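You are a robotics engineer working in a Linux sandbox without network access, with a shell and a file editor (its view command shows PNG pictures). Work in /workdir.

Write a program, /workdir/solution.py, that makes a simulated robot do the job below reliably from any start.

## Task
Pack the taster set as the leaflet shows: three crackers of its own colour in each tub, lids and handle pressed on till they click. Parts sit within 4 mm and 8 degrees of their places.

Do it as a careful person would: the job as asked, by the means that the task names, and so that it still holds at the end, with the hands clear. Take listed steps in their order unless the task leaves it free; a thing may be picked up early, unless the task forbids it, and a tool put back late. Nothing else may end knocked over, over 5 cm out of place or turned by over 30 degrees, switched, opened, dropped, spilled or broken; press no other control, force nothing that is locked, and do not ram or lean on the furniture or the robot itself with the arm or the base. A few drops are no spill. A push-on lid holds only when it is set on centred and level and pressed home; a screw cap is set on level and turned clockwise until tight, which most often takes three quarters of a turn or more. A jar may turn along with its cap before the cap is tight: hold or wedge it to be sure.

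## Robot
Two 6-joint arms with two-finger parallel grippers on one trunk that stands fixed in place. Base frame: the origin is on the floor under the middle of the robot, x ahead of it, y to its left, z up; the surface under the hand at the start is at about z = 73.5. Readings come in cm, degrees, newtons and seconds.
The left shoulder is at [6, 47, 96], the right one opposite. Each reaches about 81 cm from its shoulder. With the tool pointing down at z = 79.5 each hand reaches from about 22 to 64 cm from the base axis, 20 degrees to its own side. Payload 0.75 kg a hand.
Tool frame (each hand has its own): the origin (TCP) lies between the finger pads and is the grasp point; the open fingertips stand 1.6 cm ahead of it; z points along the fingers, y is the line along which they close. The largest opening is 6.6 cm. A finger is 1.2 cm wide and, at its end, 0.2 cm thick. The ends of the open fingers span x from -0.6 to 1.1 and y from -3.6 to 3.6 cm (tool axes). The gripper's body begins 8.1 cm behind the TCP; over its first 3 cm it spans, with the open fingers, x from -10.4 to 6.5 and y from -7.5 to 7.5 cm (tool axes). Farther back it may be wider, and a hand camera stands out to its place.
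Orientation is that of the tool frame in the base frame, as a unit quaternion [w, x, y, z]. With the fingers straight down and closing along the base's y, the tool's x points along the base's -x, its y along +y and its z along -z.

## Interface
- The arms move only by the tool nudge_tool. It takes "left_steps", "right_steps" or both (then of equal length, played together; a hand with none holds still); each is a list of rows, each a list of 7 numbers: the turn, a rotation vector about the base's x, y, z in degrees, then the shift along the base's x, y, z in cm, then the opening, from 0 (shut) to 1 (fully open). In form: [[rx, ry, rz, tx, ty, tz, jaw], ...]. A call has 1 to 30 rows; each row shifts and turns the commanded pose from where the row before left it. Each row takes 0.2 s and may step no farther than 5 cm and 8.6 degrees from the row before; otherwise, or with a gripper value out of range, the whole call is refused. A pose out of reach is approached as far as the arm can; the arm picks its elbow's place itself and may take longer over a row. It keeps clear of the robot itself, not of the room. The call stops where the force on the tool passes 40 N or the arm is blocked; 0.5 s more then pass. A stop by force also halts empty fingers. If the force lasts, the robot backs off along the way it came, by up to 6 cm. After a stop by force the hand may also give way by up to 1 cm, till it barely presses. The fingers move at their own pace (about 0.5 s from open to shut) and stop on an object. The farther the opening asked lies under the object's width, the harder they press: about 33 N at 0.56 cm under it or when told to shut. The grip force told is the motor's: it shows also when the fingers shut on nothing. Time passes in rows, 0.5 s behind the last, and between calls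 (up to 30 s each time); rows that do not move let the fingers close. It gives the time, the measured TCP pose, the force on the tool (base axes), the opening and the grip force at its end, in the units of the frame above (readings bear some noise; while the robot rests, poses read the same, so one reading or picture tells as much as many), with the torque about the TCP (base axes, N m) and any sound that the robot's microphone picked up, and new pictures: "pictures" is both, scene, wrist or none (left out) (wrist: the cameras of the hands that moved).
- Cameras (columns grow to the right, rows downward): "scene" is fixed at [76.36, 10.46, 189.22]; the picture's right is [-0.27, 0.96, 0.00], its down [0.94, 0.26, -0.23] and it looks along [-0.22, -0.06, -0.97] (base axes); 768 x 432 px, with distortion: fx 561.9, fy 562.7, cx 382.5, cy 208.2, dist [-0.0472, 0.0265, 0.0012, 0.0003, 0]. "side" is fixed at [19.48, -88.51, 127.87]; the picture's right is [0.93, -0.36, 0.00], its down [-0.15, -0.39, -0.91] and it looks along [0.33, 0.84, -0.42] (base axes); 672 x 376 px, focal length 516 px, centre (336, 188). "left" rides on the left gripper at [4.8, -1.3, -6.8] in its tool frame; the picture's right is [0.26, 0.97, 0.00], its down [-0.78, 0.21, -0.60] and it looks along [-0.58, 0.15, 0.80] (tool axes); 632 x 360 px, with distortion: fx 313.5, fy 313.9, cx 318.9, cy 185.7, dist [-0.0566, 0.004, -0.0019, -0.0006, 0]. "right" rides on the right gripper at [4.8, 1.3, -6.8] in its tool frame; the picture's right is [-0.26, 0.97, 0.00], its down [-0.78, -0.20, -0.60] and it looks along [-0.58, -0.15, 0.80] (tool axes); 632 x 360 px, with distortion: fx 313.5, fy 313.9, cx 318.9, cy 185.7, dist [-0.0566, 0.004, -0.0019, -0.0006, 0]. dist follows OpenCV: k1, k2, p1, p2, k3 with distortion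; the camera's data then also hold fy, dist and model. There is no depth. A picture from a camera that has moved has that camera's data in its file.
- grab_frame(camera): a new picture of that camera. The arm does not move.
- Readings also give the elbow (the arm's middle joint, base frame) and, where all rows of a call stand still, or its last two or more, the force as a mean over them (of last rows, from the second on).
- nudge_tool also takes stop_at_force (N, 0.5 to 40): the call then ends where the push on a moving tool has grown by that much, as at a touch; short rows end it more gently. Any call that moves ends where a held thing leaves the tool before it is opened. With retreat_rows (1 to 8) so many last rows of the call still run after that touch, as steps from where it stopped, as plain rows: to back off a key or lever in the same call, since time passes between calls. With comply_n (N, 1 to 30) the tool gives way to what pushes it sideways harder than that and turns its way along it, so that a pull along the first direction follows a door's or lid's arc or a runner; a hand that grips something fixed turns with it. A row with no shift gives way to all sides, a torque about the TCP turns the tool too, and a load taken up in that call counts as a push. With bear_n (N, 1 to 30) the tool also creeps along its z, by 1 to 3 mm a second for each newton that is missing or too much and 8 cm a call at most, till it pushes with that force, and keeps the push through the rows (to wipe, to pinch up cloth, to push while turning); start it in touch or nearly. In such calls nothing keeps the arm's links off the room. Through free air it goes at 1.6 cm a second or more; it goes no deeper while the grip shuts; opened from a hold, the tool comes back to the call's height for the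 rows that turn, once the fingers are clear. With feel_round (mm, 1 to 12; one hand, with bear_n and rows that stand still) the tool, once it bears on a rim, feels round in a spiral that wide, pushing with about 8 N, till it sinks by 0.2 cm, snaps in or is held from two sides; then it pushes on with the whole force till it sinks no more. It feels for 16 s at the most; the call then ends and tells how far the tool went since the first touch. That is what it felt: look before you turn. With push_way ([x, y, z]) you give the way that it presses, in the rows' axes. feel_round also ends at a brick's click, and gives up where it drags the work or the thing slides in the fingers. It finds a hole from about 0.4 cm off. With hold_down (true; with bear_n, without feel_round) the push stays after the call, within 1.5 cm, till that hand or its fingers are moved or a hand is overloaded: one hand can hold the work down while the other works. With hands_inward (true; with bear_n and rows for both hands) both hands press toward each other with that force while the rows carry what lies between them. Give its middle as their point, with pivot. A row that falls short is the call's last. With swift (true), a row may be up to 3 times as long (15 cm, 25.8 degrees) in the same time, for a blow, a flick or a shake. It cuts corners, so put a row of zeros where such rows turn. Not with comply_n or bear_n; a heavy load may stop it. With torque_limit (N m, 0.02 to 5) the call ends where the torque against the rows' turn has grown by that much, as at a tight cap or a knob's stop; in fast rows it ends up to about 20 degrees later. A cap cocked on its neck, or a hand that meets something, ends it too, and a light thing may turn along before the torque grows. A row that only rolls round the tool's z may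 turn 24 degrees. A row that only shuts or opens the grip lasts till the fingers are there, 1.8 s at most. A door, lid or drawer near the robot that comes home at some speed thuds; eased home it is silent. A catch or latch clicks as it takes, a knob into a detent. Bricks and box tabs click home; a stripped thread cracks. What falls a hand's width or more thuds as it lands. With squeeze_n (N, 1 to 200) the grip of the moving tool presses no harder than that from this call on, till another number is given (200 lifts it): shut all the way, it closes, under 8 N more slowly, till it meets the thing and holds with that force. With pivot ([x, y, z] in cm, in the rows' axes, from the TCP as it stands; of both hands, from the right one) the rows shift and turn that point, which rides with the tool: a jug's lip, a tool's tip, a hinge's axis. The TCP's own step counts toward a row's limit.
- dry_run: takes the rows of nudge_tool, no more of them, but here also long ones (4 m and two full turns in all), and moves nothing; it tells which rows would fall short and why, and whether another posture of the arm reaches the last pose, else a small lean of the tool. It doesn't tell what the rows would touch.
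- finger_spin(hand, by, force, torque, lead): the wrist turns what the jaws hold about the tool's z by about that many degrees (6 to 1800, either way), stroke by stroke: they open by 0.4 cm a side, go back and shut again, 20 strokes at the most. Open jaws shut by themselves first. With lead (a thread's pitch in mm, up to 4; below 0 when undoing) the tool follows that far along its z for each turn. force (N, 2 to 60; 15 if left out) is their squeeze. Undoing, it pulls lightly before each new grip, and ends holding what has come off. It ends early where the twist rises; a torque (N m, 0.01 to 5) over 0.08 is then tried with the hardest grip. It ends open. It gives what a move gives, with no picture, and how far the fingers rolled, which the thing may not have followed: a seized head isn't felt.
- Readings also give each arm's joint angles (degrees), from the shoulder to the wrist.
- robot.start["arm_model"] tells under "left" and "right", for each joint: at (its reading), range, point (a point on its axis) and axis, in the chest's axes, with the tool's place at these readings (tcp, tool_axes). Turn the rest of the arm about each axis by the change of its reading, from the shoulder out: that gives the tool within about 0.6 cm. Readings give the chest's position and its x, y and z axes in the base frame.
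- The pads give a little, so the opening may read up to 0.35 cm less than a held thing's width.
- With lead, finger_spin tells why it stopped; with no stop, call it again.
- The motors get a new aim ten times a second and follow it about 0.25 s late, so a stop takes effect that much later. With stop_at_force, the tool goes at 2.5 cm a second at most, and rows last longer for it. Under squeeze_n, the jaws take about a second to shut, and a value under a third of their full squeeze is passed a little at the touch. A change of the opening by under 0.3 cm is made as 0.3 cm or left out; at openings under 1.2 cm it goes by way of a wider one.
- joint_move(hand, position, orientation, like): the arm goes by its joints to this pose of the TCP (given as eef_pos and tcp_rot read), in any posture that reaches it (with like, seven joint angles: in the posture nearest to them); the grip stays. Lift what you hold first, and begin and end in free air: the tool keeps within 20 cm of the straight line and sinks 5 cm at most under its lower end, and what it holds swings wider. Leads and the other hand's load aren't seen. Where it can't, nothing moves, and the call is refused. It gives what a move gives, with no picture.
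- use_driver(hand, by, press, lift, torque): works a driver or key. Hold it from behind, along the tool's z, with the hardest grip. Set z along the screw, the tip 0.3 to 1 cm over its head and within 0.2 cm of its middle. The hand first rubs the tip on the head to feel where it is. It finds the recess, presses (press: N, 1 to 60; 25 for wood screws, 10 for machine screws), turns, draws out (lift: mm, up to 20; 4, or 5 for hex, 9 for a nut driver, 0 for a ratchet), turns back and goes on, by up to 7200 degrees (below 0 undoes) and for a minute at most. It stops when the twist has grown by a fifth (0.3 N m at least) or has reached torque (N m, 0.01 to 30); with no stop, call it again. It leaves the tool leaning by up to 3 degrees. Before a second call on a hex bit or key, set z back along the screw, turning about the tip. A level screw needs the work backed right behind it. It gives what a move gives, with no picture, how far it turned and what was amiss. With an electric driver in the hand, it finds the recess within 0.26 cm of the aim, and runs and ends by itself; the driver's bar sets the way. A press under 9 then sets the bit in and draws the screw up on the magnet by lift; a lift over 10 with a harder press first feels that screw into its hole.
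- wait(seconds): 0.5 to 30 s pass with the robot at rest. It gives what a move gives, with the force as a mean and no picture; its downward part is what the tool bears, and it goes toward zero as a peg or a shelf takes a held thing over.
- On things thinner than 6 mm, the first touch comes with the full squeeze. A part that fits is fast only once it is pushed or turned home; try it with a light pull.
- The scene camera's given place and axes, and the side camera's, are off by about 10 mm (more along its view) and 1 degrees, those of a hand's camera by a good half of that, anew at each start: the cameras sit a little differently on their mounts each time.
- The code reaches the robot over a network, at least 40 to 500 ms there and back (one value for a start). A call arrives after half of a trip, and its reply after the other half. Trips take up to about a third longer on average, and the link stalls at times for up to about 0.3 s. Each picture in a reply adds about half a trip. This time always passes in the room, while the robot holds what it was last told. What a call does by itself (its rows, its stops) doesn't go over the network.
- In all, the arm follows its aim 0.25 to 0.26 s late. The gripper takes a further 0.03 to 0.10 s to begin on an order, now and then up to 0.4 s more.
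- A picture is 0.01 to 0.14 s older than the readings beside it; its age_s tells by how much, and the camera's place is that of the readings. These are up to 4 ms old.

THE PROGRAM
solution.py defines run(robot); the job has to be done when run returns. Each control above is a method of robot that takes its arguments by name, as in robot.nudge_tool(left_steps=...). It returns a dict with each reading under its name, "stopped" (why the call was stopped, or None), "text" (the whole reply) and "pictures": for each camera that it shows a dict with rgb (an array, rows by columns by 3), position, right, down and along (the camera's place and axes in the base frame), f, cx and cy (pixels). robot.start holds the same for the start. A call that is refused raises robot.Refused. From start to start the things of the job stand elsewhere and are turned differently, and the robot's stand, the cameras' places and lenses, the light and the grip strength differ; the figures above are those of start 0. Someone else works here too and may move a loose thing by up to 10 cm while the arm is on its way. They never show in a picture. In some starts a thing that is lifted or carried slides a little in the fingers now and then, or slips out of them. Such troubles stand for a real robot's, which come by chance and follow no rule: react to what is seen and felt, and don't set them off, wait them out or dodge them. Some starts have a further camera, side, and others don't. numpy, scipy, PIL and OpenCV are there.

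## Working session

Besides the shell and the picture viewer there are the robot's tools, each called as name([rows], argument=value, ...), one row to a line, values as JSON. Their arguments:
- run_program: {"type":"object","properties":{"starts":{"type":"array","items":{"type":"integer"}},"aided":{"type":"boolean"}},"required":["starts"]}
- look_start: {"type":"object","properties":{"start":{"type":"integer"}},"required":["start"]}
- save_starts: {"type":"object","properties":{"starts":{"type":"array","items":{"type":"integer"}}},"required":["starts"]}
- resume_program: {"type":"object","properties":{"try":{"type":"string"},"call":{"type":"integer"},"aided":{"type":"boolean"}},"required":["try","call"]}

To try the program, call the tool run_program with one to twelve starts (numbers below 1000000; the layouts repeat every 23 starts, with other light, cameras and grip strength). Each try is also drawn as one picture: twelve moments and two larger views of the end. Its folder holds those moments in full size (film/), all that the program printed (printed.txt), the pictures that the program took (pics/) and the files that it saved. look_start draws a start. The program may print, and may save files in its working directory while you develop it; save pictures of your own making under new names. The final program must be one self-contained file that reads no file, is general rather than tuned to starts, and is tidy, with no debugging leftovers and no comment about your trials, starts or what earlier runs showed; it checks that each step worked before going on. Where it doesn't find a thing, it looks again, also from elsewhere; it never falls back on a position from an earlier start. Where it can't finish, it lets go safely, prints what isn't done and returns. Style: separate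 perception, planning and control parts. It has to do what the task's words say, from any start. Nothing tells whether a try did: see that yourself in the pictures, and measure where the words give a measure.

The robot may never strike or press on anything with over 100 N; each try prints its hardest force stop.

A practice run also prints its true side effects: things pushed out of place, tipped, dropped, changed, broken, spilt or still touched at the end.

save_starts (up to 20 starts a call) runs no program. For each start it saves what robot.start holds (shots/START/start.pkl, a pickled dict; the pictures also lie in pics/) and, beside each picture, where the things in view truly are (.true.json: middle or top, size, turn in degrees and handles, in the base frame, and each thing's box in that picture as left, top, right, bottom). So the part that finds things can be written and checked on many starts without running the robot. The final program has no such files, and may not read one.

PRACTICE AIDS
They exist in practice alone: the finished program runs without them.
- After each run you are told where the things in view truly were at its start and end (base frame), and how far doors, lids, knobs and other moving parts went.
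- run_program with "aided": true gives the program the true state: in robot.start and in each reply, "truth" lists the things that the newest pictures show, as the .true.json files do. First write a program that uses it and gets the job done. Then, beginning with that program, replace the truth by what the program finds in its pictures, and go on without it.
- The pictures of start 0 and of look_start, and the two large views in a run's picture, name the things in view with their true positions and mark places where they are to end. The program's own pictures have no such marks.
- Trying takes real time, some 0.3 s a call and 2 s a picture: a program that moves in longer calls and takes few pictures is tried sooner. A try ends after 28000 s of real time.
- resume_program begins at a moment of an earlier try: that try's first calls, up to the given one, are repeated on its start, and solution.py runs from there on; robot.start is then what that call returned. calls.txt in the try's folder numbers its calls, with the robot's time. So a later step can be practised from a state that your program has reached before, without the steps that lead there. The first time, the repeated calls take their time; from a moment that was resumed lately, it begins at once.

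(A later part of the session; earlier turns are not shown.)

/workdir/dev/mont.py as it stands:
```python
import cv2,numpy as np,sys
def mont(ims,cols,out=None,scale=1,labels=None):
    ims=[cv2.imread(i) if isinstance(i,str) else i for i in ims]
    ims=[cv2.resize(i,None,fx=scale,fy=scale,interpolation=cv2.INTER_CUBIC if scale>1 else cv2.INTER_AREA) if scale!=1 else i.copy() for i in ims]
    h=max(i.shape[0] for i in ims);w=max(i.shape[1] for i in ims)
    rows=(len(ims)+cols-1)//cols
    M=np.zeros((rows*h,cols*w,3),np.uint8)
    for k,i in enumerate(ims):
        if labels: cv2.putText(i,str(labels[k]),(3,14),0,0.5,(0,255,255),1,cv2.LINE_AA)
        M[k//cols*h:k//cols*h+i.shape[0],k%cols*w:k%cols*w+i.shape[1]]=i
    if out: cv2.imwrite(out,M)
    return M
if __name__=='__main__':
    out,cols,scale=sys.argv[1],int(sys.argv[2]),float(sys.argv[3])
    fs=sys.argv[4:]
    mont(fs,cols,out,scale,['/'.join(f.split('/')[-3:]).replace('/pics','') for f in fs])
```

run_program(starts=[850003,851016,852029,853042,854055,855068,856081,857094,858107,859120,860133,861146])

```text
start 850003: the program ran to its end; ended at 764 s after 350 calls; force stops 0; side effects: none; picture: runs/053_start850003/film.png
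truly, at the start (base frame, cm): pink tub carrier middle [45.3, 3.0, 74.7], turned 178.0 degrees; green taster tub middle [42.6, -25.7, 77.1], turned 43.0 degrees; green wheel cracker middle [44.6, 33.2, 74.7], turned -163.0 degrees; green wheel cracker middle [43.8, 20.2, 74.7], turned 109.0 degrees; green wheel cracker middle [56.7, 32.6, 74.7], turned -119.0 degrees; orange taster tub middle [50.4, -37.4, 77.1], turned -163.0 degrees; orange wheel cracker middle [39.2, 23.0, 74.7], turned -127.0 degrees; orange wheel cracker middle [52.1, 35.2, 74.7], turned 56.0 degrees; orange wheel cracker middle [51.4, 22.7, 74.7], turned 39.0 degrees; red taster tub middle [54.5, -26.7, 77.1], turned 42.0 degrees; red wheel cracker middle [47.0, 37.7, 74.7], turned 53.0 degrees; red wheel cracker middle [46.7, 25.6, 74.7], turned -45.0 degrees; red wheel cracker middle [53.8, 27.5, 74.7], turned 142.0 degrees; green taster lid middle [69.8, -39.4, 74.1], turned 50.0 degrees; orange taster lid middle [68.8, -17.4, 74.1], turned 1.0 degrees; red taster lid middle [45.6, -9.9, 74.1], turned -35.0 degrees
truly, at the end (base frame, cm): pink tub carrier middle [28.7, 2.5, 74.7], turned 91.0 degrees; green taster tub middle [28.9, -4.6, 77.8], turned 75.0 degrees; green wheel cracker middle [29.7, -5.3, 77.4], turned 60.0 degrees; green wheel cracker middle [28.5, -4.3, 75.4], turned 73.0 degrees; green wheel cracker middle [28.0, -4.6, 77.6], turned -122.0 degrees; orange taster tub middle [28.6, 2.6, 77.8], turned -111.0 degrees; orange wheel cracker middle [28.9, 3.4, 77.0], turned -168.0 degrees; orange wheel cracker middle [28.3, 1.6, 78.6], turned 2.0 degrees; orange wheel cracker middle [28.3, 2.1, 75.4], turned 43.0 degrees; red taster tub middle [28.6, 9.8, 77.8], turned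 100.0 degrees; red wheel cracker middle [29.1, 9.7, 78.3], turned 17.0 degrees; red wheel cracker middle [29.3, 9.4, 75.8], turned -128.0 degrees; red wheel cracker middle [27.8, 10.0, 76.5], turned 59.0 degrees; green taster lid middle [28.9, -4.6, 81.2], turned 105.0 degrees; orange taster lid middle [28.6, 2.6, 81.2], turned 66.0 degrees; red taster lid middle [28.6, 9.8, 81.2], turned -10.0 degrees
The taster set is packed.

start 851016: the program ran to its end; ended at 663 s after 345 calls; force stops 0; side effects: none; picture: runs/053_start851016/film.png
truly, at the start (base frame, cm): pink tub carrier middle [52.8, 0.4, 74.7], turned -102.0 degrees; green taster tub middle [59.0, -36.1, 77.1], turned 113.0 degrees; green wheel cracker middle [44.8, 34.3, 74.7], turned -133.0 degrees; green wheel cracker middle [50.6, 22.7, 74.7], turned 140.0 degrees; green wheel cracker middle [55.6, 39.9, 74.7], turned -88.0 degrees; orange taster tub middle [41.3, -39.0, 77.1], turned -119.0 degrees; orange wheel cracker middle [45.2, 22.8, 74.7], turned -97.0 degrees; orange wheel cracker middle [50.2, 39.8, 74.7], turned 86.0 degrees; orange wheel cracker middle [55.9, 28.7, 74.7], turned 70.0 degrees; red taster tub middle [34.6, -13.9, 77.1], turned -13.0 degrees; red wheel cracker middle [44.6, 39.3, 74.7], turned 83.0 degrees; red wheel cracker middle [50.4, 28.7, 74.7], turned -15.0 degrees; red wheel cracker middle [55.6, 34.0, 74.7], turned 172.0 degrees; green taster lid middle [71.0, -38.6, 74.1], turned 1.0 degrees; orange taster lid middle [57.3, -19.7, 74.1], turned -112.0 degrees; red taster lid middle [70.6, -29.7, 74.1], turned 100.0 degrees
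truly, at the end (base frame, cm): pink tub carrier middle [31.0, 6.3, 74.7], turned -90.0 degrees; green taster tub middle [31.0, 13.5, 77.8], turned 156.0 degrees; green wheel cracker middle [30.0, 13.4, 78.3], turned -103.0 degrees; green wheel cracker middle [30.5, 13.5, 75.4], turned 111.0 degrees; green wheel cracker middle [31.8, 13.5, 77.0], turned -75.0 degrees; orange taster tub middle [31.1, 6.4, 77.8], turned -66.0 degrees; orange wheel cracker middle [30.8, 6.2, 75.4], turned -122.0 degrees; orange wheel cracker middle [31.5, 7.4, 78.9], turned -23.0 degrees; orange wheel cracker middle [31.0, 5.8, 77.1], turned -70.0 degrees; red taster tub middle [31.1, -0.8, 77.8], turned 0.0 degrees; red wheel cracker middle [31.9, -0.8, 78.5], turned 61.0 degrees; red wheel cracker middle [31.6, -0.7, 75.4], turned -59.0 degrees; red wheel cracker middle [30.3, -0.9, 77.0], turned 150.0 degrees; green taster lid middle [31.0, 13.5, 81.2], turned 61.0 degrees; orange taster lid middle [31.1, 6.4, 81.2], turned -75.0 degrees; red taster lid middle [31.1, -0.8, 81.2], turned 158.0 degrees
The taster set is packed.

start 852029: the program ran to its end; ended at 673 s after 374 calls; force stops 0; side effects: none; picture: runs/053_start852029/film.png
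truly, at the start (base frame, cm): pink tub carrier middle [46.0, 1.9, 74.7], turned -16.0 degrees; green taster tub middle [55.2, -19.6, 77.1], turned 29.0 degrees; green wheel cracker middle [51.0, 39.2, 74.7], turned -151.0 degrees; green wheel cracker middle [53.0, 26.4, 74.7], turned 122.0 degrees; green wheel cracker middle [63.0, 41.2, 74.7], turned -106.0 degrees; orange taster tub middle [35.6, -21.4, 77.1], turned 111.0 degrees; orange wheel cracker middle [48.0, 28.1, 74.7], turned -115.0 degrees; orange wheel cracker middle [57.9, 42.7, 74.7], turned 68.0 degrees; orange wheel cracker middle [59.9, 30.4, 74.7], turned 52.0 degrees; red taster tub middle [51.9, 14.8, 77.1], turned 3.0 degrees; red wheel cracker middle [52.4, 44.1, 74.7], turned 65.0 degrees; red wheel cracker middle [54.7, 32.2, 74.7], turned -33.0 degrees; red wheel cracker middle [61.3, 35.6, 74.7], turned 154.0 degrees; green taster lid middle [55.4, -34.3, 74.1], turned -21.0 degrees; orange taster lid middle [64.7, -19.5, 74.1], turned -69.0 degrees; red taster lid middle [67.9, -35.8, 74.1], turned -148.0 degrees
truly, at the end (base frame, cm): pink tub carrier middle [29.0, 2.9, 74.7], turned -90.0 degrees; green taster tub middle [29.1, 10.0, 77.8], turned 73.0 degrees; green wheel cracker middle [29.0, 10.9, 78.5], turned 109.0 degrees; green wheel cracker middle [29.1, 10.6, 75.4], turned 73.0 degrees; green wheel cracker middle [29.2, 9.5, 77.1], turned -144.0 degrees; orange taster tub middle [29.0, 2.8, 77.8], turned 136.0 degrees; orange wheel cracker middle [28.7, 2.4, 75.4], turned 44.0 degrees; orange wheel cracker middle [28.2, 2.3, 78.5], turned 5.0 degrees; orange wheel cracker middle [29.5, 3.1, 77.1], turned 52.0 degrees; red taster tub middle [28.9, -4.2, 77.8], turned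 -28.0 degrees; red wheel cracker middle [28.3, -3.5, 78.5], turned 26.0 degrees; red wheel cracker middle [28.4, -4.0, 75.4], turned -83.0 degrees; red wheel cracker middle [29.4, -4.6, 77.1], turned 116.0 degrees; green taster lid middle [29.1, 10.0, 81.2], turned 33.0 degrees; orange taster lid middle [29.0, 2.8, 81.2], turned -29.0 degrees; red taster lid middle [28.9, -4.2, 81.2], turned -96.0 degrees
The taster set is packed.

start 853042: the program ran to its end; ended at 670 s after 369 calls; force stops 0; side effects: none; picture: runs/053_start853042/film.png
truly, at the start (base frame, cm): pink tub carrier middle [44.1, 14.0, 74.7], turned 4.0 degrees; green taster tub middle [58.5, -23.9, 77.1], turned -174.0 degrees; green wheel cracker middle [42.9, 36.8, 74.7], turned -107.0 degrees; green wheel cracker middle [53.3, 29.1, 74.7], turned 166.0 degrees; green wheel cracker middle [50.1, 46.7, 74.7], turned -62.0 degrees; orange taster tub middle [42.0, -14.0, 77.1], turned -119.0 degrees; orange wheel cracker middle [48.4, 26.8, 74.7], turned -70.0 degrees; orange wheel cracker middle [45.3, 44.2, 74.7], turned 112.0 degrees; orange wheel cracker middle [55.4, 36.8, 74.7], turned 96.0 degrees; red taster tub middle [51.8, -1.6, 77.1], turned -155.0 degrees; red wheel cracker middle [40.5, 41.3, 74.7], turned 109.0 degrees; red wheel cracker middle [50.4, 34.4, 74.7], turned 12.0 degrees; red wheel cracker middle [52.7, 41.4, 74.7], turned -162.0 degrees; green taster lid middle [70.7, -41.0, 74.1], turned 80.0 degrees; orange taster lid middle [48.4, -37.7, 74.1], turned 150.0 degrees; red taster lid middle [74.7, -30.0, 74.1], turned -64.0 degrees
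truly, at the end (base frame, cm): pink tub carrier middle [29.0, 2.8, 74.7], turned -90.0 degrees; green taster tub middle [29.0, 10.0, 77.8], turned -120.0 degrees; green wheel cracker middle [28.8, 11.0, 77.4], turned -169.0 degrees; green wheel cracker middle [29.1, 9.5, 75.4], turned 109.0 degrees; green wheel cracker middle [29.1, 9.2, 77.6], turned -166.0 degrees; orange taster tub middle [29.0, 2.7, 77.8], turned -96.0 degrees; orange wheel cracker middle [28.6, 2.9, 75.4], turned -78.0 degrees; orange wheel cracker middle [29.6, 2.6, 77.1], turned 58.0 degrees; orange wheel cracker middle [28.2, 2.8, 78.5], turned 59.0 degrees; red taster tub middle [29.0, -4.3, 77.8], turned -124.0 degrees; red wheel cracker middle [28.5, -4.7, 77.1], turned 61.0 degrees; red wheel cracker middle [29.4, -4.0, 75.4], turned -38.0 degrees; red wheel cracker middle [29.6, -3.7, 78.5], turned 145.0 degrees; green taster lid middle [29.0, 10.0, 81.2], turned 143.0 degrees; orange taster lid middle [29.0, 2.7, 81.2], turned -157.0 degrees; red taster lid middle [29.0, -4.3, 81.2], turned 55.0 degrees
The taster set is packed.

start 854055: the program ran to its end; ended at 704 s after 391 calls; force stops 0; side effects: none; picture: runs/053_start854055/film.png
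truly, at the start (base frame, cm): pink tub carrier middle [45.0, 3.9, 74.7], turned 174.0 degrees; green taster tub middle [73.1, -26.0, 77.1], turned 51.0 degrees; green wheel cracker middle [43.5, 30.1, 74.7], turned -129.0 degrees; green wheel cracker middle [50.1, 18.9, 74.7], turned 143.0 degrees; green wheel cracker middle [53.9, 36.4, 74.7], turned -85.0 degrees; orange taster tub middle [49.0, -6.8, 77.1], turned 27.0 degrees; orange wheel cracker middle [44.7, 18.7, 74.7], turned -93.0 degrees; orange wheel cracker middle [48.6, 36.0, 74.7], turned 90.0 degrees; orange wheel cracker middle [55.0, 25.2, 74.7], turned 73.0 degrees; red taster tub middle [41.2, -19.0, 77.1], turned 3.0 degrees; red wheel cracker middle [43.0, 35.1, 74.7], turned 87.0 degrees; red wheel cracker middle [49.5, 24.9, 74.7], turned -11.0 degrees; red wheel cracker middle [54.4, 30.5, 74.7], turned 176.0 degrees; green taster lid middle [41.9, -33.0, 74.1], turned -125.0 degrees; orange taster lid middle [49.6, -16.3, 74.1], turned 154.0 degrees; red taster lid middle [54.4, -30.8, 74.1], turned 67.0 degrees
truly, at the end (base frame, cm): pink tub carrier middle [28.4, 3.0, 74.7], turned 90.0 degrees; green taster tub middle [28.5, -4.2, 77.8], turned 167.0 degrees; green wheel cracker middle [29.1, -4.2, 77.1], turned -152.0 degrees; green wheel cracker middle [28.0, -4.2, 75.4], turned 68.0 degrees; green wheel cracker middle [27.7, -4.4, 78.5], turned -125.0 degrees; orange taster tub middle [28.5, 2.9, 77.8], turned 49.0 degrees; orange wheel cracker middle [29.0, 3.3, 78.2], turned 57.0 degrees; orange wheel cracker middle [29.1, 3.7, 76.0], turned -25.0 degrees; orange wheel cracker middle [28.0, 2.2, 76.1], turned 94.0 degrees; red taster tub middle [28.4, 10.1, 77.8], turned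 33.0 degrees; red wheel cracker middle [29.3, 10.2, 77.6], turned 67.0 degrees; red wheel cracker middle [28.7, 10.6, 75.4], turned -41.0 degrees; red wheel cracker middle [27.4, 10.0, 77.6], turned 74.0 degrees; green taster lid middle [28.5, -4.2, 81.2], turned -84.0 degrees; orange taster lid middle [28.5, 2.9, 81.2], turned -172.0 degrees; red taster lid middle [28.4, 10.1, 81.2], turned 118.0 degrees
Packing the green tub: the green tub is not to be seen in the hand.
The taster set is packed.

start 855068: the program ran to its end; ended at 684 s after 347 calls; force stops 0; side effects: none; picture: runs/053_start855068/film.png
truly, at the start (base frame, cm): pink tub carrier middle [42.5, 10.6, 74.7], turned 129.0 degrees; green taster tub middle [46.9, -40.7, 77.1], turned -33.0 degrees; green wheel cracker middle [49.2, 43.9, 74.7], turned -117.0 degrees; green wheel cracker middle [58.0, 34.4, 74.7], turned 155.0 degrees; green wheel cracker middle [58.1, 52.3, 74.7], turned -73.0 degrees; orange taster tub middle [68.5, -22.7, 77.1], turned -55.0 degrees; orange wheel cracker middle [52.8, 33.0, 74.7], turned -81.0 degrees; orange wheel cracker middle [53.0, 50.8, 74.7], turned 102.0 degrees; orange wheel cracker middle [61.5, 41.6, 74.7], turned 85.0 degrees; red taster tub middle [51.4, -13.9, 77.1], turned -127.0 degrees; red wheel cracker middle [47.7, 48.8, 74.7], turned 99.0 degrees; red wheel cracker middle [56.1, 40.2, 74.7], turned 1.0 degrees; red wheel cracker middle [59.7, 46.7, 74.7], turned -172.0 degrees; green taster lid middle [59.2, -26.4, 74.1], turned 122.0 degrees; orange taster lid middle [63.5, -7.0, 74.1], turned -74.0 degrees; red taster lid middle [32.7, -27.1, 74.1], turned 110.0 degrees
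truly, at the end (base frame, cm): pink tub carrier middle [28.3, 3.1, 74.7], turned 90.0 degrees; green taster tub middle [28.3, -4.1, 77.8], turned 21.0 degrees; green wheel cracker middle [28.9, -4.2, 77.1], turned -179.0 degrees; green wheel cracker middle [28.2, -4.2, 75.4], turned 73.0 degrees; green wheel cracker middle [27.3, -3.7, 78.8], turned -105.0 degrees; orange taster tub middle [28.3, 3.0, 77.8], turned 10.0 degrees; orange wheel cracker middle [28.1, 3.0, 75.4], turned -146.0 degrees; orange wheel cracker middle [28.0, 3.3, 77.1], turned 31.0 degrees; orange wheel cracker middle [27.9, 2.5, 78.7], turned 39.0 degrees; red taster tub middle [28.3, 10.3, 77.8], turned -95.0 degrees; red wheel cracker middle [28.8, 10.6, 77.1], turned 137.0 degrees; red wheel cracker middle [27.9, 10.3, 75.4], turned -27.0 degrees; red wheel cracker middle [27.5, 9.9, 78.5], turned 135.0 degrees; green taster lid middle [28.3, -4.1, 81.2], turned 163.0 degrees; orange taster lid middle [28.3, 3.0, 81.2], turned 18.0 degrees; red taster lid middle [28.3, 10.3, 81.2], turned 82.0 degrees
The taster set is packed.

start 856081: the program ran to its end; ended at 662 s after 362 calls; force stops 0; side effects: none; picture: runs/053_start856081/film.png
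truly, at the start (base frame, cm): pink tub carrier middle [55.7, 1.2, 74.7], turned -95.0 degrees; green taster tub middle [40.8, -5.8, 77.1], turned 173.0 degrees; green wheel cracker middle [52.1, 39.0, 74.7], turned -135.0 degrees; green wheel cracker middle [57.5, 27.3, 74.7], turned 138.0 degrees; green wheel cracker middle [63.0, 44.3, 74.7], turned -90.0 degrees; orange taster tub middle [35.3, -22.4, 77.1], turned 68.0 degrees; orange wheel cracker middle [52.2, 27.5, 74.7], turned -98.0 degrees; orange wheel cracker middle [57.7, 44.4, 74.7], turned 84.0 degrees; orange wheel cracker middle [63.1, 33.1, 74.7], turned 68.0 degrees; red taster tub middle [46.2, -35.9, 77.1], turned -53.0 degrees; red wheel cracker middle [52.0, 44.1, 74.7], turned 81.0 degrees; red wheel cracker middle [57.5, 33.3, 74.7], turned -17.0 degrees; red wheel cracker middle [62.9, 38.4, 74.7], turned 170.0 degrees; green taster lid middle [44.7, -24.0, 74.1], turned 26.0 degrees; orange taster lid middle [52.8, -45.6, 74.1], turned -12.0 degrees; red taster lid middle [60.3, -23.5, 74.1], turned 34.0 degrees
truly, at the end (base frame, cm): pink tub carrier middle [27.4, 5.8, 74.7], turned 90.0 degrees; green taster tub middle [27.5, -1.5, 77.8], turned -172.0 degrees; green wheel cracker middle [28.4, -1.2, 76.0], turned -112.0 degrees; green wheel cracker middle [26.6, -1.7, 76.0], turned 114.0 degrees; green wheel cracker middle [27.3, -1.3, 78.2], turned -153.0 degrees; orange taster tub middle [27.6, 5.8, 77.8], turned 95.0 degrees; orange wheel cracker middle [27.0, 5.7, 75.4], turned -130.0 degrees; orange wheel cracker middle [26.7, 5.7, 78.5], turned 35.0 degrees; orange wheel cracker middle [28.1, 5.9, 77.1], turned 31.0 degrees; red taster tub middle [27.4, 12.9, 77.8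], turned 51.0 degrees; red wheel cracker middle [27.1, 12.1, 78.5], turned 23.0 degrees; red wheel cracker middle [27.6, 12.9, 75.4], turned -70.0 degrees; red wheel cracker middle [27.6, 13.5, 77.1], turned -178.0 degrees; green taster lid middle [27.5, -1.5, 81.2], turned 52.0 degrees; orange taster lid middle [27.6, 5.8, 81.2], turned 54.0 degrees; red taster lid middle [27.4, 12.9, 81.2], turned 81.0 degrees
The taster set is packed.

start 857094: the program ran to its end; ended at 677 s after 360 calls; force stops 0; side effects: none; picture: runs/053_start857094/film.png
truly, at the start (base frame, cm): pink tub carrier middle [46.8, 8.3, 74.7], turned 165.0 degrees; green taster tub middle [55.2, -28.5, 77.1], turned 59.0 degrees; green wheel cracker middle [47.7, 35.0, 74.7], turned -137.0 degrees; green wheel cracker middle [52.8, 23.1, 74.7], turned 136.0 degrees; green wheel cracker middle [58.9, 39.9, 74.7], turned -92.0 degrees; orange taster tub middle [38.0, -24.5, 77.1], turned 130.0 degrees; orange wheel cracker middle [47.5, 23.5, 74.7], turned -101.0 degrees; orange wheel cracker middle [53.6, 40.1, 74.7], turned 82.0 degrees; orange wheel cracker middle [58.5, 28.7, 74.7], turned 66.0 degrees; red taster tub middle [40.7, -9.8, 77.1], turned 27.0 degrees; red wheel cracker middle [47.9, 40.1, 74.7], turned 79.0 degrees; red wheel cracker middle [53.0, 29.1, 74.7], turned -19.0 degrees; red wheel cracker middle [58.6, 34.0, 74.7], turned 168.0 degrees; green taster lid middle [52.9, -5.9, 74.1], turned -102.0 degrees; orange taster lid middle [57.4, -14.7, 74.1], turned 104.0 degrees; red taster lid middle [73.4, -37.9, 74.1], turned 82.0 degrees
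truly, at the end (base frame, cm): pink tub carrier middle [29.2, 2.9, 74.7], turned 91.0 degrees; green taster tub middle [29.4, -4.4, 77.8], turned 106.0 degrees; green wheel cracker middle [29.9, -4.7, 77.1], turned -98.0 degrees; green wheel cracker middle [29.0, -4.0, 75.4], turned 21.0 degrees; green wheel cracker middle [28.3, -4.2, 78.9], turned -106.0 degrees; orange taster tub middle [29.3, 2.8, 77.8], turned 159.0 degrees; orange wheel cracker middle [29.2, 2.7, 75.4], turned -133.0 degrees; orange wheel cracker middle [29.1, 2.0, 78.5], turned 6.0 degrees; orange wheel cracker middle [29.4, 3.4, 77.1], turned 51.0 degrees; red taster tub middle [29.2, 10.0, 77.8], turned 47.0 degrees; red wheel cracker middle [28.6, 9.3, 78.5], turned 18.0 degrees; red wheel cracker middle [28.7, 9.8, 75.4], turned -51.0 degrees; red wheel cracker middle [29.6, 10.3, 77.1], turned 111.0 degrees; green taster lid middle [29.4, -4.4, 81.2], turned -83.0 degrees; orange taster lid middle [29.3, 2.8, 81.2], turned 138.0 degrees; red taster lid middle [29.2, 10.0, 81.2], turned 143.0 degrees
The taster set is packed.

start 858107: the program ran to its end; ended at 696 s after 371 calls; force stops 0; side effects: none; picture: runs/053_start858107/film.png
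truly, at the start (base frame, cm): pink tub carrier middle [59.4, 6.0, 74.7], turned 86.0 degrees; green taster tub middle [62.2, -13.9, 77.1], turned 137.0 degrees; green wheel cracker middle [51.0, 42.8, 74.7], turned -126.0 degrees; green wheel cracker middle [58.2, 32.0, 74.7], turned 147.0 degrees; green wheel cracker middle [61.0, 49.7, 74.7], turned -81.0 degrees; orange taster tub middle [52.7, -31.6, 77.1], turned 73.0 degrees; orange wheel cracker middle [52.9, 31.5, 74.7], turned -90.0 degrees; orange wheel cracker middle [55.7, 49.0, 74.7], turned 93.0 degrees; orange wheel cracker middle [62.7, 38.6, 74.7], turned 77.0 degrees; red taster tub middle [38.0, -17.9, 77.1], turned 106.0 degrees; red wheel cracker middle [50.2, 47.8, 74.7], turned 90.0 degrees; red wheel cracker middle [57.3, 38.0, 74.7], turned -8.0 degrees; red wheel cracker middle [61.8, 43.9, 74.7], turned 179.0 degrees; green taster lid middle [72.2, -38.7, 74.1], turned -146.0 degrees; orange taster lid middle [46.1, -12.6, 74.1], turned -84.0 degrees; red taster lid middle [63.5, -26.7, 74.1], turned 80.0 degrees
truly, at the end (base frame, cm): pink tub carrier middle [30.8, 2.9, 74.7], turned 90.0 degrees; green taster tub middle [30.8, -4.3, 77.8], turned -171.0 degrees; green wheel cracker middle [30.3, -3.6, 77.5], turned -160.0 degrees; green wheel cracker middle [31.0, -4.6, 75.4], turned 114.0 degrees; green wheel cracker middle [31.3, -5.0, 78.0], turned -129.0 degrees; orange taster tub middle [30.8, 2.8, 77.8], turned 116.0 degrees; orange wheel cracker middle [30.6, 2.4, 75.4], turned -131.0 degrees; orange wheel cracker middle [30.6, 2.0, 78.5], turned 14.0 degrees; orange wheel cracker middle [30.9, 3.5, 77.1], turned 8.0 degrees; red taster tub middle [30.9, 10.0, 77.8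], turned 105.0 degrees; red wheel cracker middle [31.4, 9.8, 77.1], turned 100.0 degrees; red wheel cracker middle [30.3, 10.0, 75.4], turned -15.0 degrees; red wheel cracker middle [30.0, 10.2, 78.5], turned 103.0 degrees; green taster lid middle [30.8, -4.3, 81.2], turned -70.0 degrees; orange taster lid middle [30.8, 2.8, 81.2], turned -61.0 degrees; red taster lid middle [30.9, 10.0, 81.2], turned 126.0 degrees
The taster set is packed.

start 859120: the program ran to its end; ended at 645 s after 352 calls; force stops 0; side effects: none; picture: runs/053_start859120/film.png
truly, at the start (base frame, cm): pink tub carrier middle [44.7, 6.6, 74.7], turned -6.0 degrees; green taster tub middle [71.8, -32.3, 77.1], turned -70.0 degrees; green wheel cracker middle [52.6, 35.9, 74.7], turned -120.0 degrees; green wheel cracker middle [60.8, 25.9, 74.7], turned 152.0 degrees; green wheel cracker middle [61.9, 43.7, 74.7], turned -76.0 degrees; orange taster tub middle [47.3, -19.3, 77.1], turned 60.0 degrees; orange wheel cracker middle [55.6, 24.8, 74.7], turned -84.0 degrees; orange wheel cracker middle [56.7, 42.5, 74.7], turned 98.0 degrees; orange wheel cracker middle [64.7, 32.9, 74.7], turned 82.0 degrees; red taster tub middle [57.4, -24.8, 77.1], turned 146.0 degrees; red wheel cracker middle [51.3, 40.8, 74.7], turned 96.0 degrees; red wheel cracker middle [59.3, 31.7, 74.7], turned -2.0 degrees; red wheel cracker middle [63.2, 38.0, 74.7], turned -175.0 degrees; green taster lid middle [57.3, -41.8, 74.1], turned -29.0 degrees; orange taster lid middle [66.6, -21.1, 74.1], turned -121.0 degrees; red taster lid middle [54.9, -6.4, 74.1], turned 90.0 degrees
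truly, at the end (base frame, cm): pink tub carrier middle [28.6, 3.0, 74.7], turned -90.0 degrees; green taster tub middle [28.6, 10.2, 77.8], turned 0.0 degrees; green wheel cracker middle [29.2, 9.6, 77.0], turned 144.0 degrees; green wheel cracker middle [28.3, 10.7, 75.4], turned 108.0 degrees; green wheel cracker middle [28.2, 11.1, 78.5], turned -118.0 degrees; orange taster tub middle [28.7, 3.1, 77.8], turned 92.0 degrees; orange wheel cracker middle [28.2, 2.9, 75.4], turned -140.0 degrees; orange wheel cracker middle [28.3, 3.5, 77.1], turned -127.0 degrees; orange wheel cracker middle [29.3, 2.9, 78.7], turned 57.0 degrees; red taster tub middle [28.7, -4.2, 77.8], turned -175.0 degrees; red wheel cracker middle [28.1, -4.1, 75.4], turned 53.0 degrees; red wheel cracker middle [29.5, -4.3, 77.0], turned -117.0 degrees; red wheel cracker middle [27.8, -4.1, 78.5], turned 109.0 degrees; green taster lid middle [28.6, 10.2, 81.2], turned 34.0 degrees; orange taster lid middle [28.7, 3.1, 81.2], turned -80.0 degrees; red taster lid middle [28.7, -4.2, 81.2], turned 141.0 degrees
The taster set is packed.

start 860133: the program ran to its end; ended at 715 s after 391 calls; force stops 0; side effects: none; picture: runs/053_start860133/film.png
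truly, at the start (base frame, cm): pink tub carrier middle [56.3, 2.2, 74.7], turned -90.0 degrees; green taster tub middle [57.0, -27.7, 77.1], turned 166.0 degrees; green wheel cracker middle [51.9, 37.4, 74.7], turned -131.0 degrees; green wheel cracker middle [58.1, 26.0, 74.7], turned 141.0 degrees; green wheel cracker middle [62.5, 43.4, 74.7], turned -87.0 degrees; orange taster tub middle [38.5, -12.7, 77.1], turned 55.0 degrees; orange wheel cracker middle [52.7, 26.0, 74.7], turned -95.0 degrees; orange wheel cracker middle [57.1, 43.1, 74.7], turned 88.0 degrees; orange wheel cracker middle [63.2, 32.2, 74.7], turned 71.0 degrees; red taster tub middle [45.0, 5.6, 77.1], turned -104.0 degrees; red wheel cracker middle [51.5, 42.5, 74.7], turned 85.0 degrees; red wheel cracker middle [57.7, 32.1, 74.7], turned -13.0 degrees; red wheel cracker middle [62.7, 37.5, 74.7], turned 174.0 degrees; green taster lid middle [59.4, -36.5, 74.1], turned -2.0 degrees; orange taster lid middle [57.2, -19.0, 74.1], turned -131.0 degrees; red taster lid middle [39.0, -22.8, 74.1], turned -151.0 degrees
truly, at the end (base frame, cm): pink tub carrier middle [30.7, 5.9, 74.7], turned -90.0 degrees; green taster tub middle [30.6, 13.2, 77.8], turned -135.0 degrees; green wheel cracker middle [31.2, 13.0, 77.1], turned -133.0 degrees; green wheel cracker middle [30.1, 13.4, 75.4], turned -26.0 degrees; green wheel cracker middle [29.6, 13.6, 78.8], turned -112.0 degrees; orange taster tub middle [30.7, 6.0, 77.8], turned 74.0 degrees; orange wheel cracker middle [30.5, 6.0, 75.4], turned -114.0 degrees; orange wheel cracker middle [31.3, 6.7, 78.5], turned 11.0 degrees; orange wheel cracker middle [30.4, 5.5, 77.1], turned 76.0 degrees; red taster tub middle [30.9, -1.2, 77.8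], turned -116.0 degrees; red wheel cracker middle [30.6, -1.9, 78.7], turned 39.0 degrees; red wheel cracker middle [30.9, -1.5, 75.4], turned -56.0 degrees; red wheel cracker middle [31.2, -0.7, 77.1], turned -178.0 degrees; green taster lid middle [30.6, 13.2, 81.2], turned 43.0 degrees; orange taster lid middle [30.7, 6.0, 81.2], turned -95.0 degrees; red taster lid middle [30.9, -1.2, 81.2], turned -126.0 degrees
The taster set is packed.

start 861146: the program ran to its end; ended at 751 s after 366 calls; force stops 0; side effects: none; picture: runs/053_start861146/film.png
truly, at the start (base frame, cm): pink tub carrier middle [45.4, 13.1, 74.7], turned 174.0 degrees; green taster tub middle [43.7, -32.6, 77.1], turned 169.0 degrees; green wheel cracker middle [43.3, 36.8, 74.7], turned -114.0 degrees; green wheel cracker middle [52.6, 27.8, 74.7], turned 159.0 degrees; green wheel cracker middle [51.6, 45.6, 74.7], turned -69.0 degrees; orange taster tub middle [49.3, 1.6, 77.1], turned -83.0 degrees; orange wheel cracker middle [47.4, 26.1, 74.7], turned -78.0 degrees; orange wheel cracker middle [46.6, 43.8, 74.7], turned 105.0 degrees; orange wheel cracker middle [55.6, 35.2, 74.7], turned 89.0 degrees; red taster tub middle [56.2, -9.0, 77.1], turned 132.0 degrees; red wheel cracker middle [41.4, 41.5, 74.7], turned 102.0 degrees; red wheel cracker middle [50.4, 33.4, 74.7], turned 4.0 degrees; red wheel cracker middle [53.6, 40.1, 74.7], turned -169.0 degrees; green taster lid middle [47.1, -41.7, 74.1], turned -176.0 degrees; orange taster lid middle [54.2, -21.9, 74.1], turned 34.0 degrees; red taster lid middle [59.7, -32.1, 74.1], turned 144.0 degrees
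truly, at the end (base frame, cm): pink tub carrier middle [28.9, 2.7, 74.7], turned 90.0 degrees; green taster tub middle [29.0, -4.5, 77.8], turned -151.0 degrees; green wheel cracker middle [29.2, -5.6, 77.3], turned -170.0 degrees; green wheel cracker middle [28.9, -4.0, 75.4], turned 93.0 degrees; green wheel cracker middle [28.6, -3.9, 77.6], turned -175.0 degrees; orange taster tub middle [29.0, 2.7, 77.8], turned -111.0 degrees; orange wheel cracker middle [29.0, 3.1, 75.4], turned -113.0 degrees; orange wheel cracker middle [29.3, 3.5, 78.5], turned 26.0 degrees; orange wheel cracker middle [28.9, 2.1, 77.1], turned 50.0 degrees; red taster tub middle [28.8, 9.9, 77.8], turned 178.0 degrees; red wheel cracker middle [28.8, 9.4, 78.7], turned 63.0 degrees; red wheel cracker middle [28.3, 10.0, 75.4], turned -30.0 degrees; red wheel cracker middle [28.9, 9.4, 77.1], turned 162.0 degrees; green taster lid middle [29.0, -4.5, 81.2], turned -122.0 degrees; orange taster lid middle [29.0, 2.7, 81.2], turned 73.0 degrees; red taster lid middle [28.8, 9.9, 81.2], turned -163.0 degrees
The taster set is packed.
```

```bash
cd /workdir && python dev/mont.py v/a.png 4 0.7 runs/053_*/film/11_*.png; ls runs/053_start854055 runs/053_start854055/film; for d in runs/053_*; do echo -n "$d snaps: "; grep -o -i "snap" $d/calls.txt | wc -l; done; head -c 1500 runs/053_start854055/calls.txt; cat runs/053_start854055/printed.txt | head -20
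```

```text
runs/053_start854055:
calls.txt
film
film.png
pics
printed.txt
solution.py

runs/053_start854055/film:
00_0s.png
01_22s.png
02_68s.png
03_96s.png
04_123s.png
05_177s.png
06_222s.png
07_307s.png
08_382s.png
09_477s.png
10_652s.png
11_704s.png
runs/053_start850003 snaps: 0
runs/053_start851016 snaps: 0
runs/053_start852029 snaps: 0
runs/053_start853042 snaps: 0
runs/053_start854055 snaps: 0
runs/053_start855068 snaps: 0
runs/053_start856081 snaps: 0
runs/053_start857094 snaps: 0
runs/053_start858107 snaps: 0
runs/053_start859120 snaps: 0
runs/053_start860133 snaps: 0
runs/053_start861146 snaps: 0
1 1.7 s joint_move
2 3.3 s joint_move
3 3.4 s grab_frame
4 8.1 s nudge_tool
5 10.4 s nudge_tool
6 13.3 s nudge_tool
7 16.4 s nudge_tool
8 19.8 s nudge_tool
9 21.7 s nudge_tool
10 23.7 s nudge_tool
11 26.1 s nudge_tool
12 27.9 s nudge_tool
13 29.6 s nudge_tool
14 32.7 s nudge_tool
15 34.6 s nudge_tool
16 37.3 s nudge_tool
17 40.2 s nudge_tool
18 43.9 s nudge_tool
19 47.2 s nudge_tool
20 49.5 s nudge_tool
21 51.5 s nudge_tool
22 53.5 s nudge_tool
23 55.1 s nudge_tool
24 56.9 s nudge_tool
25 67.6 s nudge_tool
26 71.6 s nudge_tool
27 73.2 s nudge_tool
28 74.0 s nudge_tool
29 75.4 s nudge_tool
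30 76.6 s nudge_tool
31 77.5 s nudge_tool
32 82.0 s nudge_tool
33 83.5 s nudge_tool
34 84.9 s nudge_tool
35 86.7 s nudge_tool
36 89.7 s nudge_tool
37 90.9 s nudge_tool
38 93.5 s nudge_tool
39 96.4 s nudge_tool
40 99.4 s nudge_tool
41 103.0 s nudge_tool
42 105.6 s nudge_tool
43 108.8 s nudge_tool
44 112.4 s nudge_tool
45 114.1 s nudge_tool
46 114.8 s nudge_tool
47 116.3 s nudge_tool
48 118.5 s nudge_tool
49 119.5 s nudge_tool
50 123.1 s nudge_tool
51 124.3 s nudge_tool
52 125.9 s nudge_tool
53 127.5 s nudge_tool
54 129.1 s nudge_tool
55 130.6 s nudge_tool
56 131.4 s nudge_tool
57 132.8 s nudge_tool
58 133.8 s nudge_tool
59 134.5 s nudge_tool
60 135.8 s nudge_tool
61 137.2 s nudge_tool
62 140.5 s nudge_tool
63 142.2 s nudge_tool
64 142.9 s nudge_tool
65 144.6 s nudge_tool
66 146.1 s nudge_tool
67 147.5 s nudge_tool
68 149.5 s nudge_tool
69 150.4 s nudge_tool
70 153.4 s nudge_tool
71 154.7 s nuPacking the green tub: the green tub is not to be seen in the hand.
The taster set is packed.
```

View /workdir/v/a.png

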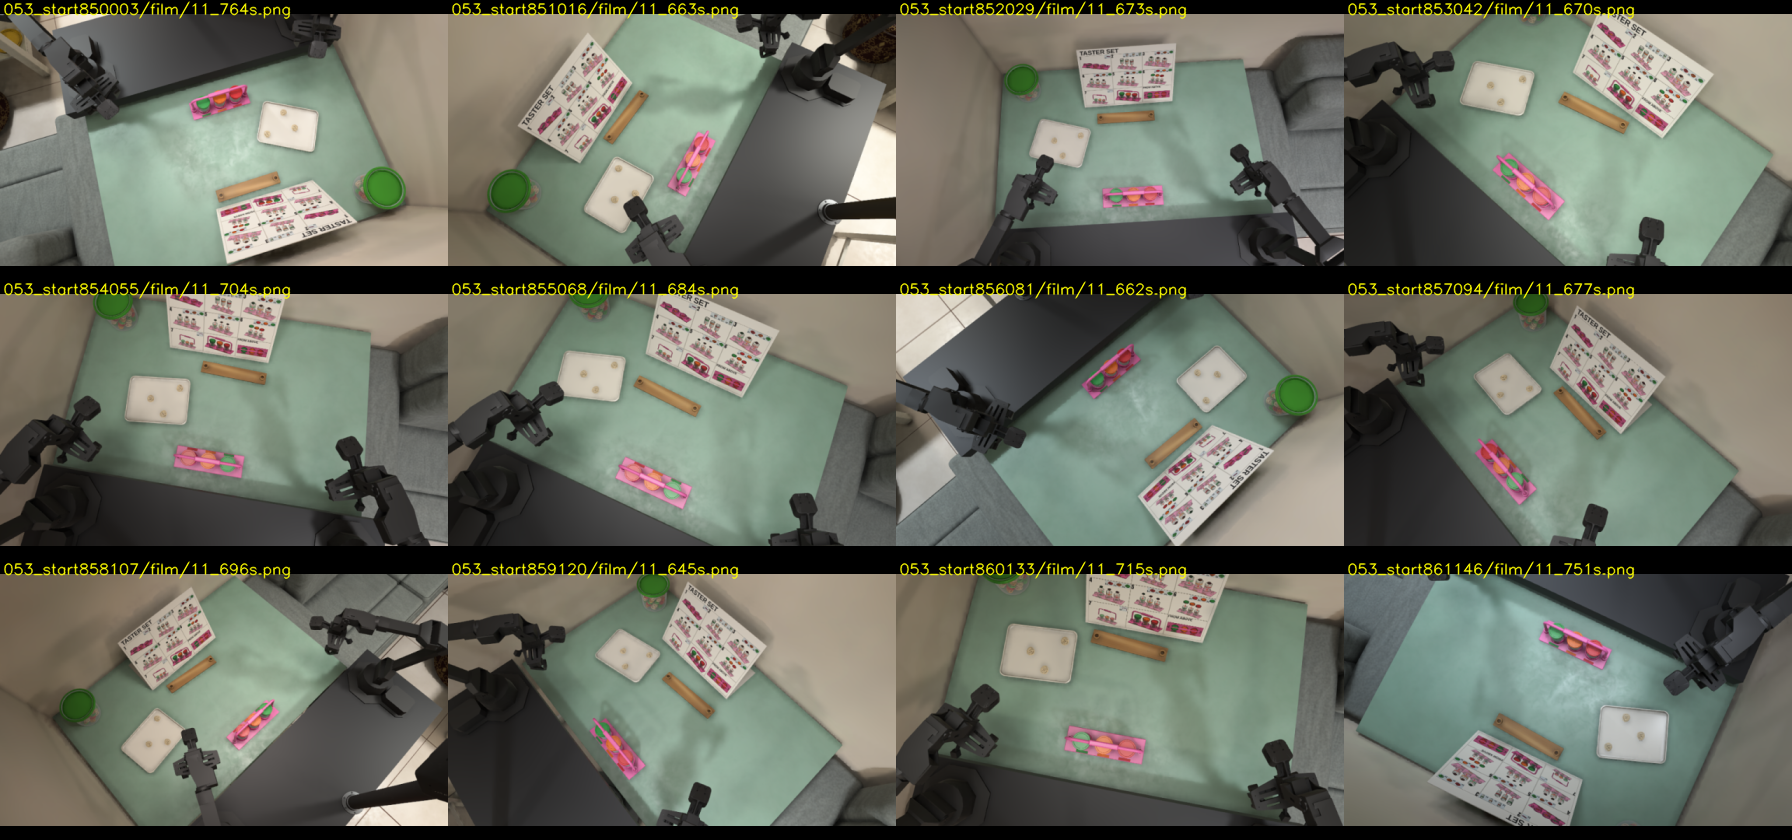

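```bash
cd /workdir && ls runs/053_start854055/pics | grep png | tr '\n' ' ' | cut -c1-2500; echo; grep -n joint_move runs/053_start854055/calls.txt; cat dev/mont.py
```

```text
000_left.png 000_right.png 000_scene.png 000_side.png 003_scene.png 004_left.png 005_left.png 007_left.png 008_left.png 010_left.png 011_left.png 013_left.png 014_left.png 015_left.png 018_right.png 019_right.png 021_right.png 022_right.png 024_right.png 025_right.png 027_right.png 028_right.png 029_right.png 031_right.png 032_right.png 035_left.png 038_left.png 047_left.png 049_left.png 050_left.png 051_left.png 054_right.png 056_right.png 057_right.png 059_right.png 061_right.png 066_right.png 074_right.png 077_right.png 079_right.png 080_right.png 083_right.png 090_right.png 093_right.png 097_right.png 099_right.png 100_right.png 105_right.png 115_right.png 121_right.png 123_right.png 133_left.png 135_left.png 136_left.png 137_left.png 139_right.png 140_right.png 142_right.png 143_right.png 144_right.png 145_right.png 147_left.png 150_right.png 151_right.png 154_right.png 158_right.png 163_right.png 166_right.png 168_right.png 170_left.png 173_left.png 177_left.png 181_left.png 187_left.png 188_left.png 190_left.png 194_left.png 198_left.png 203_left.png 204_left.png 206_left.png 212_left.png 216_left.png 221_left.png 222_left.png 225_left.png 229_left.png 234_left.png 240_left.png 241_left.png 243_left.png 247_left.png 251_left.png 256_left.png 257_left.png 259_left.png 264_left.png 268_left.png 273_left.png 274_left.png 276_left.png 281_left.png 287_left.png 292_left.png 293_left.png 296_left.png 300_left.png 304_left.png 309_left.png 310_left.png 312_left.png 316_left.png 320_left.png 325_left.png 327_right.png 329_right.png 333_right.png 337_right.png 341_right.png 351_right.png 354_right.png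 358_right.png 361_right.png 365_right.png 377_right.png 380_right.png 384_right.png 389_right.png 393_right.png 401_right.png 402_right.png 410_left.png 421_right.png 422_right.png 423_right.png 435_left.png 437_right.png 

1:1 1.7 s joint_move
2:2 3.3 s joint_move
106:106 219.9 s joint_move
391:391 703.6 s joint_move
import cv2,numpy as np,sys
def mont(ims,cols,out=None,scale=1,labels=None):
    ims=[cv2.imread(i) if isinstance(i,str) else i for i in ims]
    ims=[cv2.resize(i,None,fx=scale,fy=scale,interpolation=cv2.INTER_CUBIC if scale>1 else cv2.INTER_AREA) if scale!=1 else i.copy() for i in ims]
    h=max(i.shape[0] for i in ims);w=max(i.shape[1] for i in ims)
    rows=(len(ims)+cols-1)//cols
    M=np.zeros((rows*h,cols*w,3),np.uint8)
    for k,i in enumerate(ims):
        if labels: cv2.putText(i,str(labels[k]),(3,14),0,0.5,(0,255,255),1,cv2.LINE_AA)
        M[k//cols*h:k//cols*h+i.shape[0],k%cols*w:k%cols*w+i.shape[1]]=i
    if out: cv2.imwrite(out,M)
    return M
if __name__=='__main__':
    out,cols,scale=sys.argv[1],int(sys.argv[2]),float(sys.argv[3])
    fs=sys.argv[4:]
    mont(fs,cols,out,scale,['/'.join(f.split('/')[-3:]).replace('/pics','') for f in fs])
```

View /workdir/runs/053_start854055/film.png

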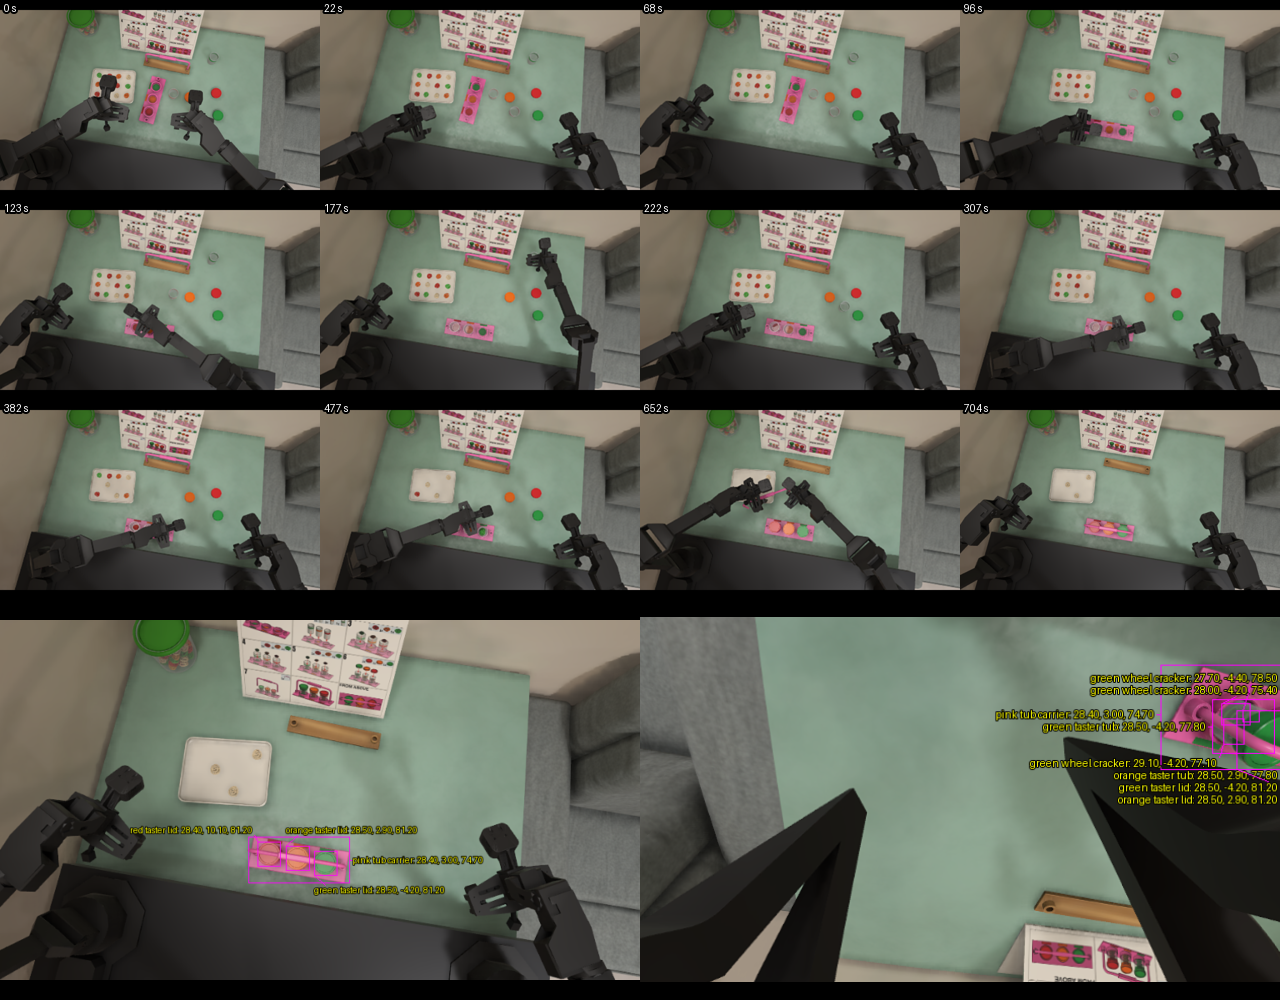

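```bash
cd /workdir && python dev/mont.py v/a.png 3 0.95 runs/053_start854055/pics/{097,099,100,105,115,121,123,150,158}_right.png
```

```text
(no output)
```

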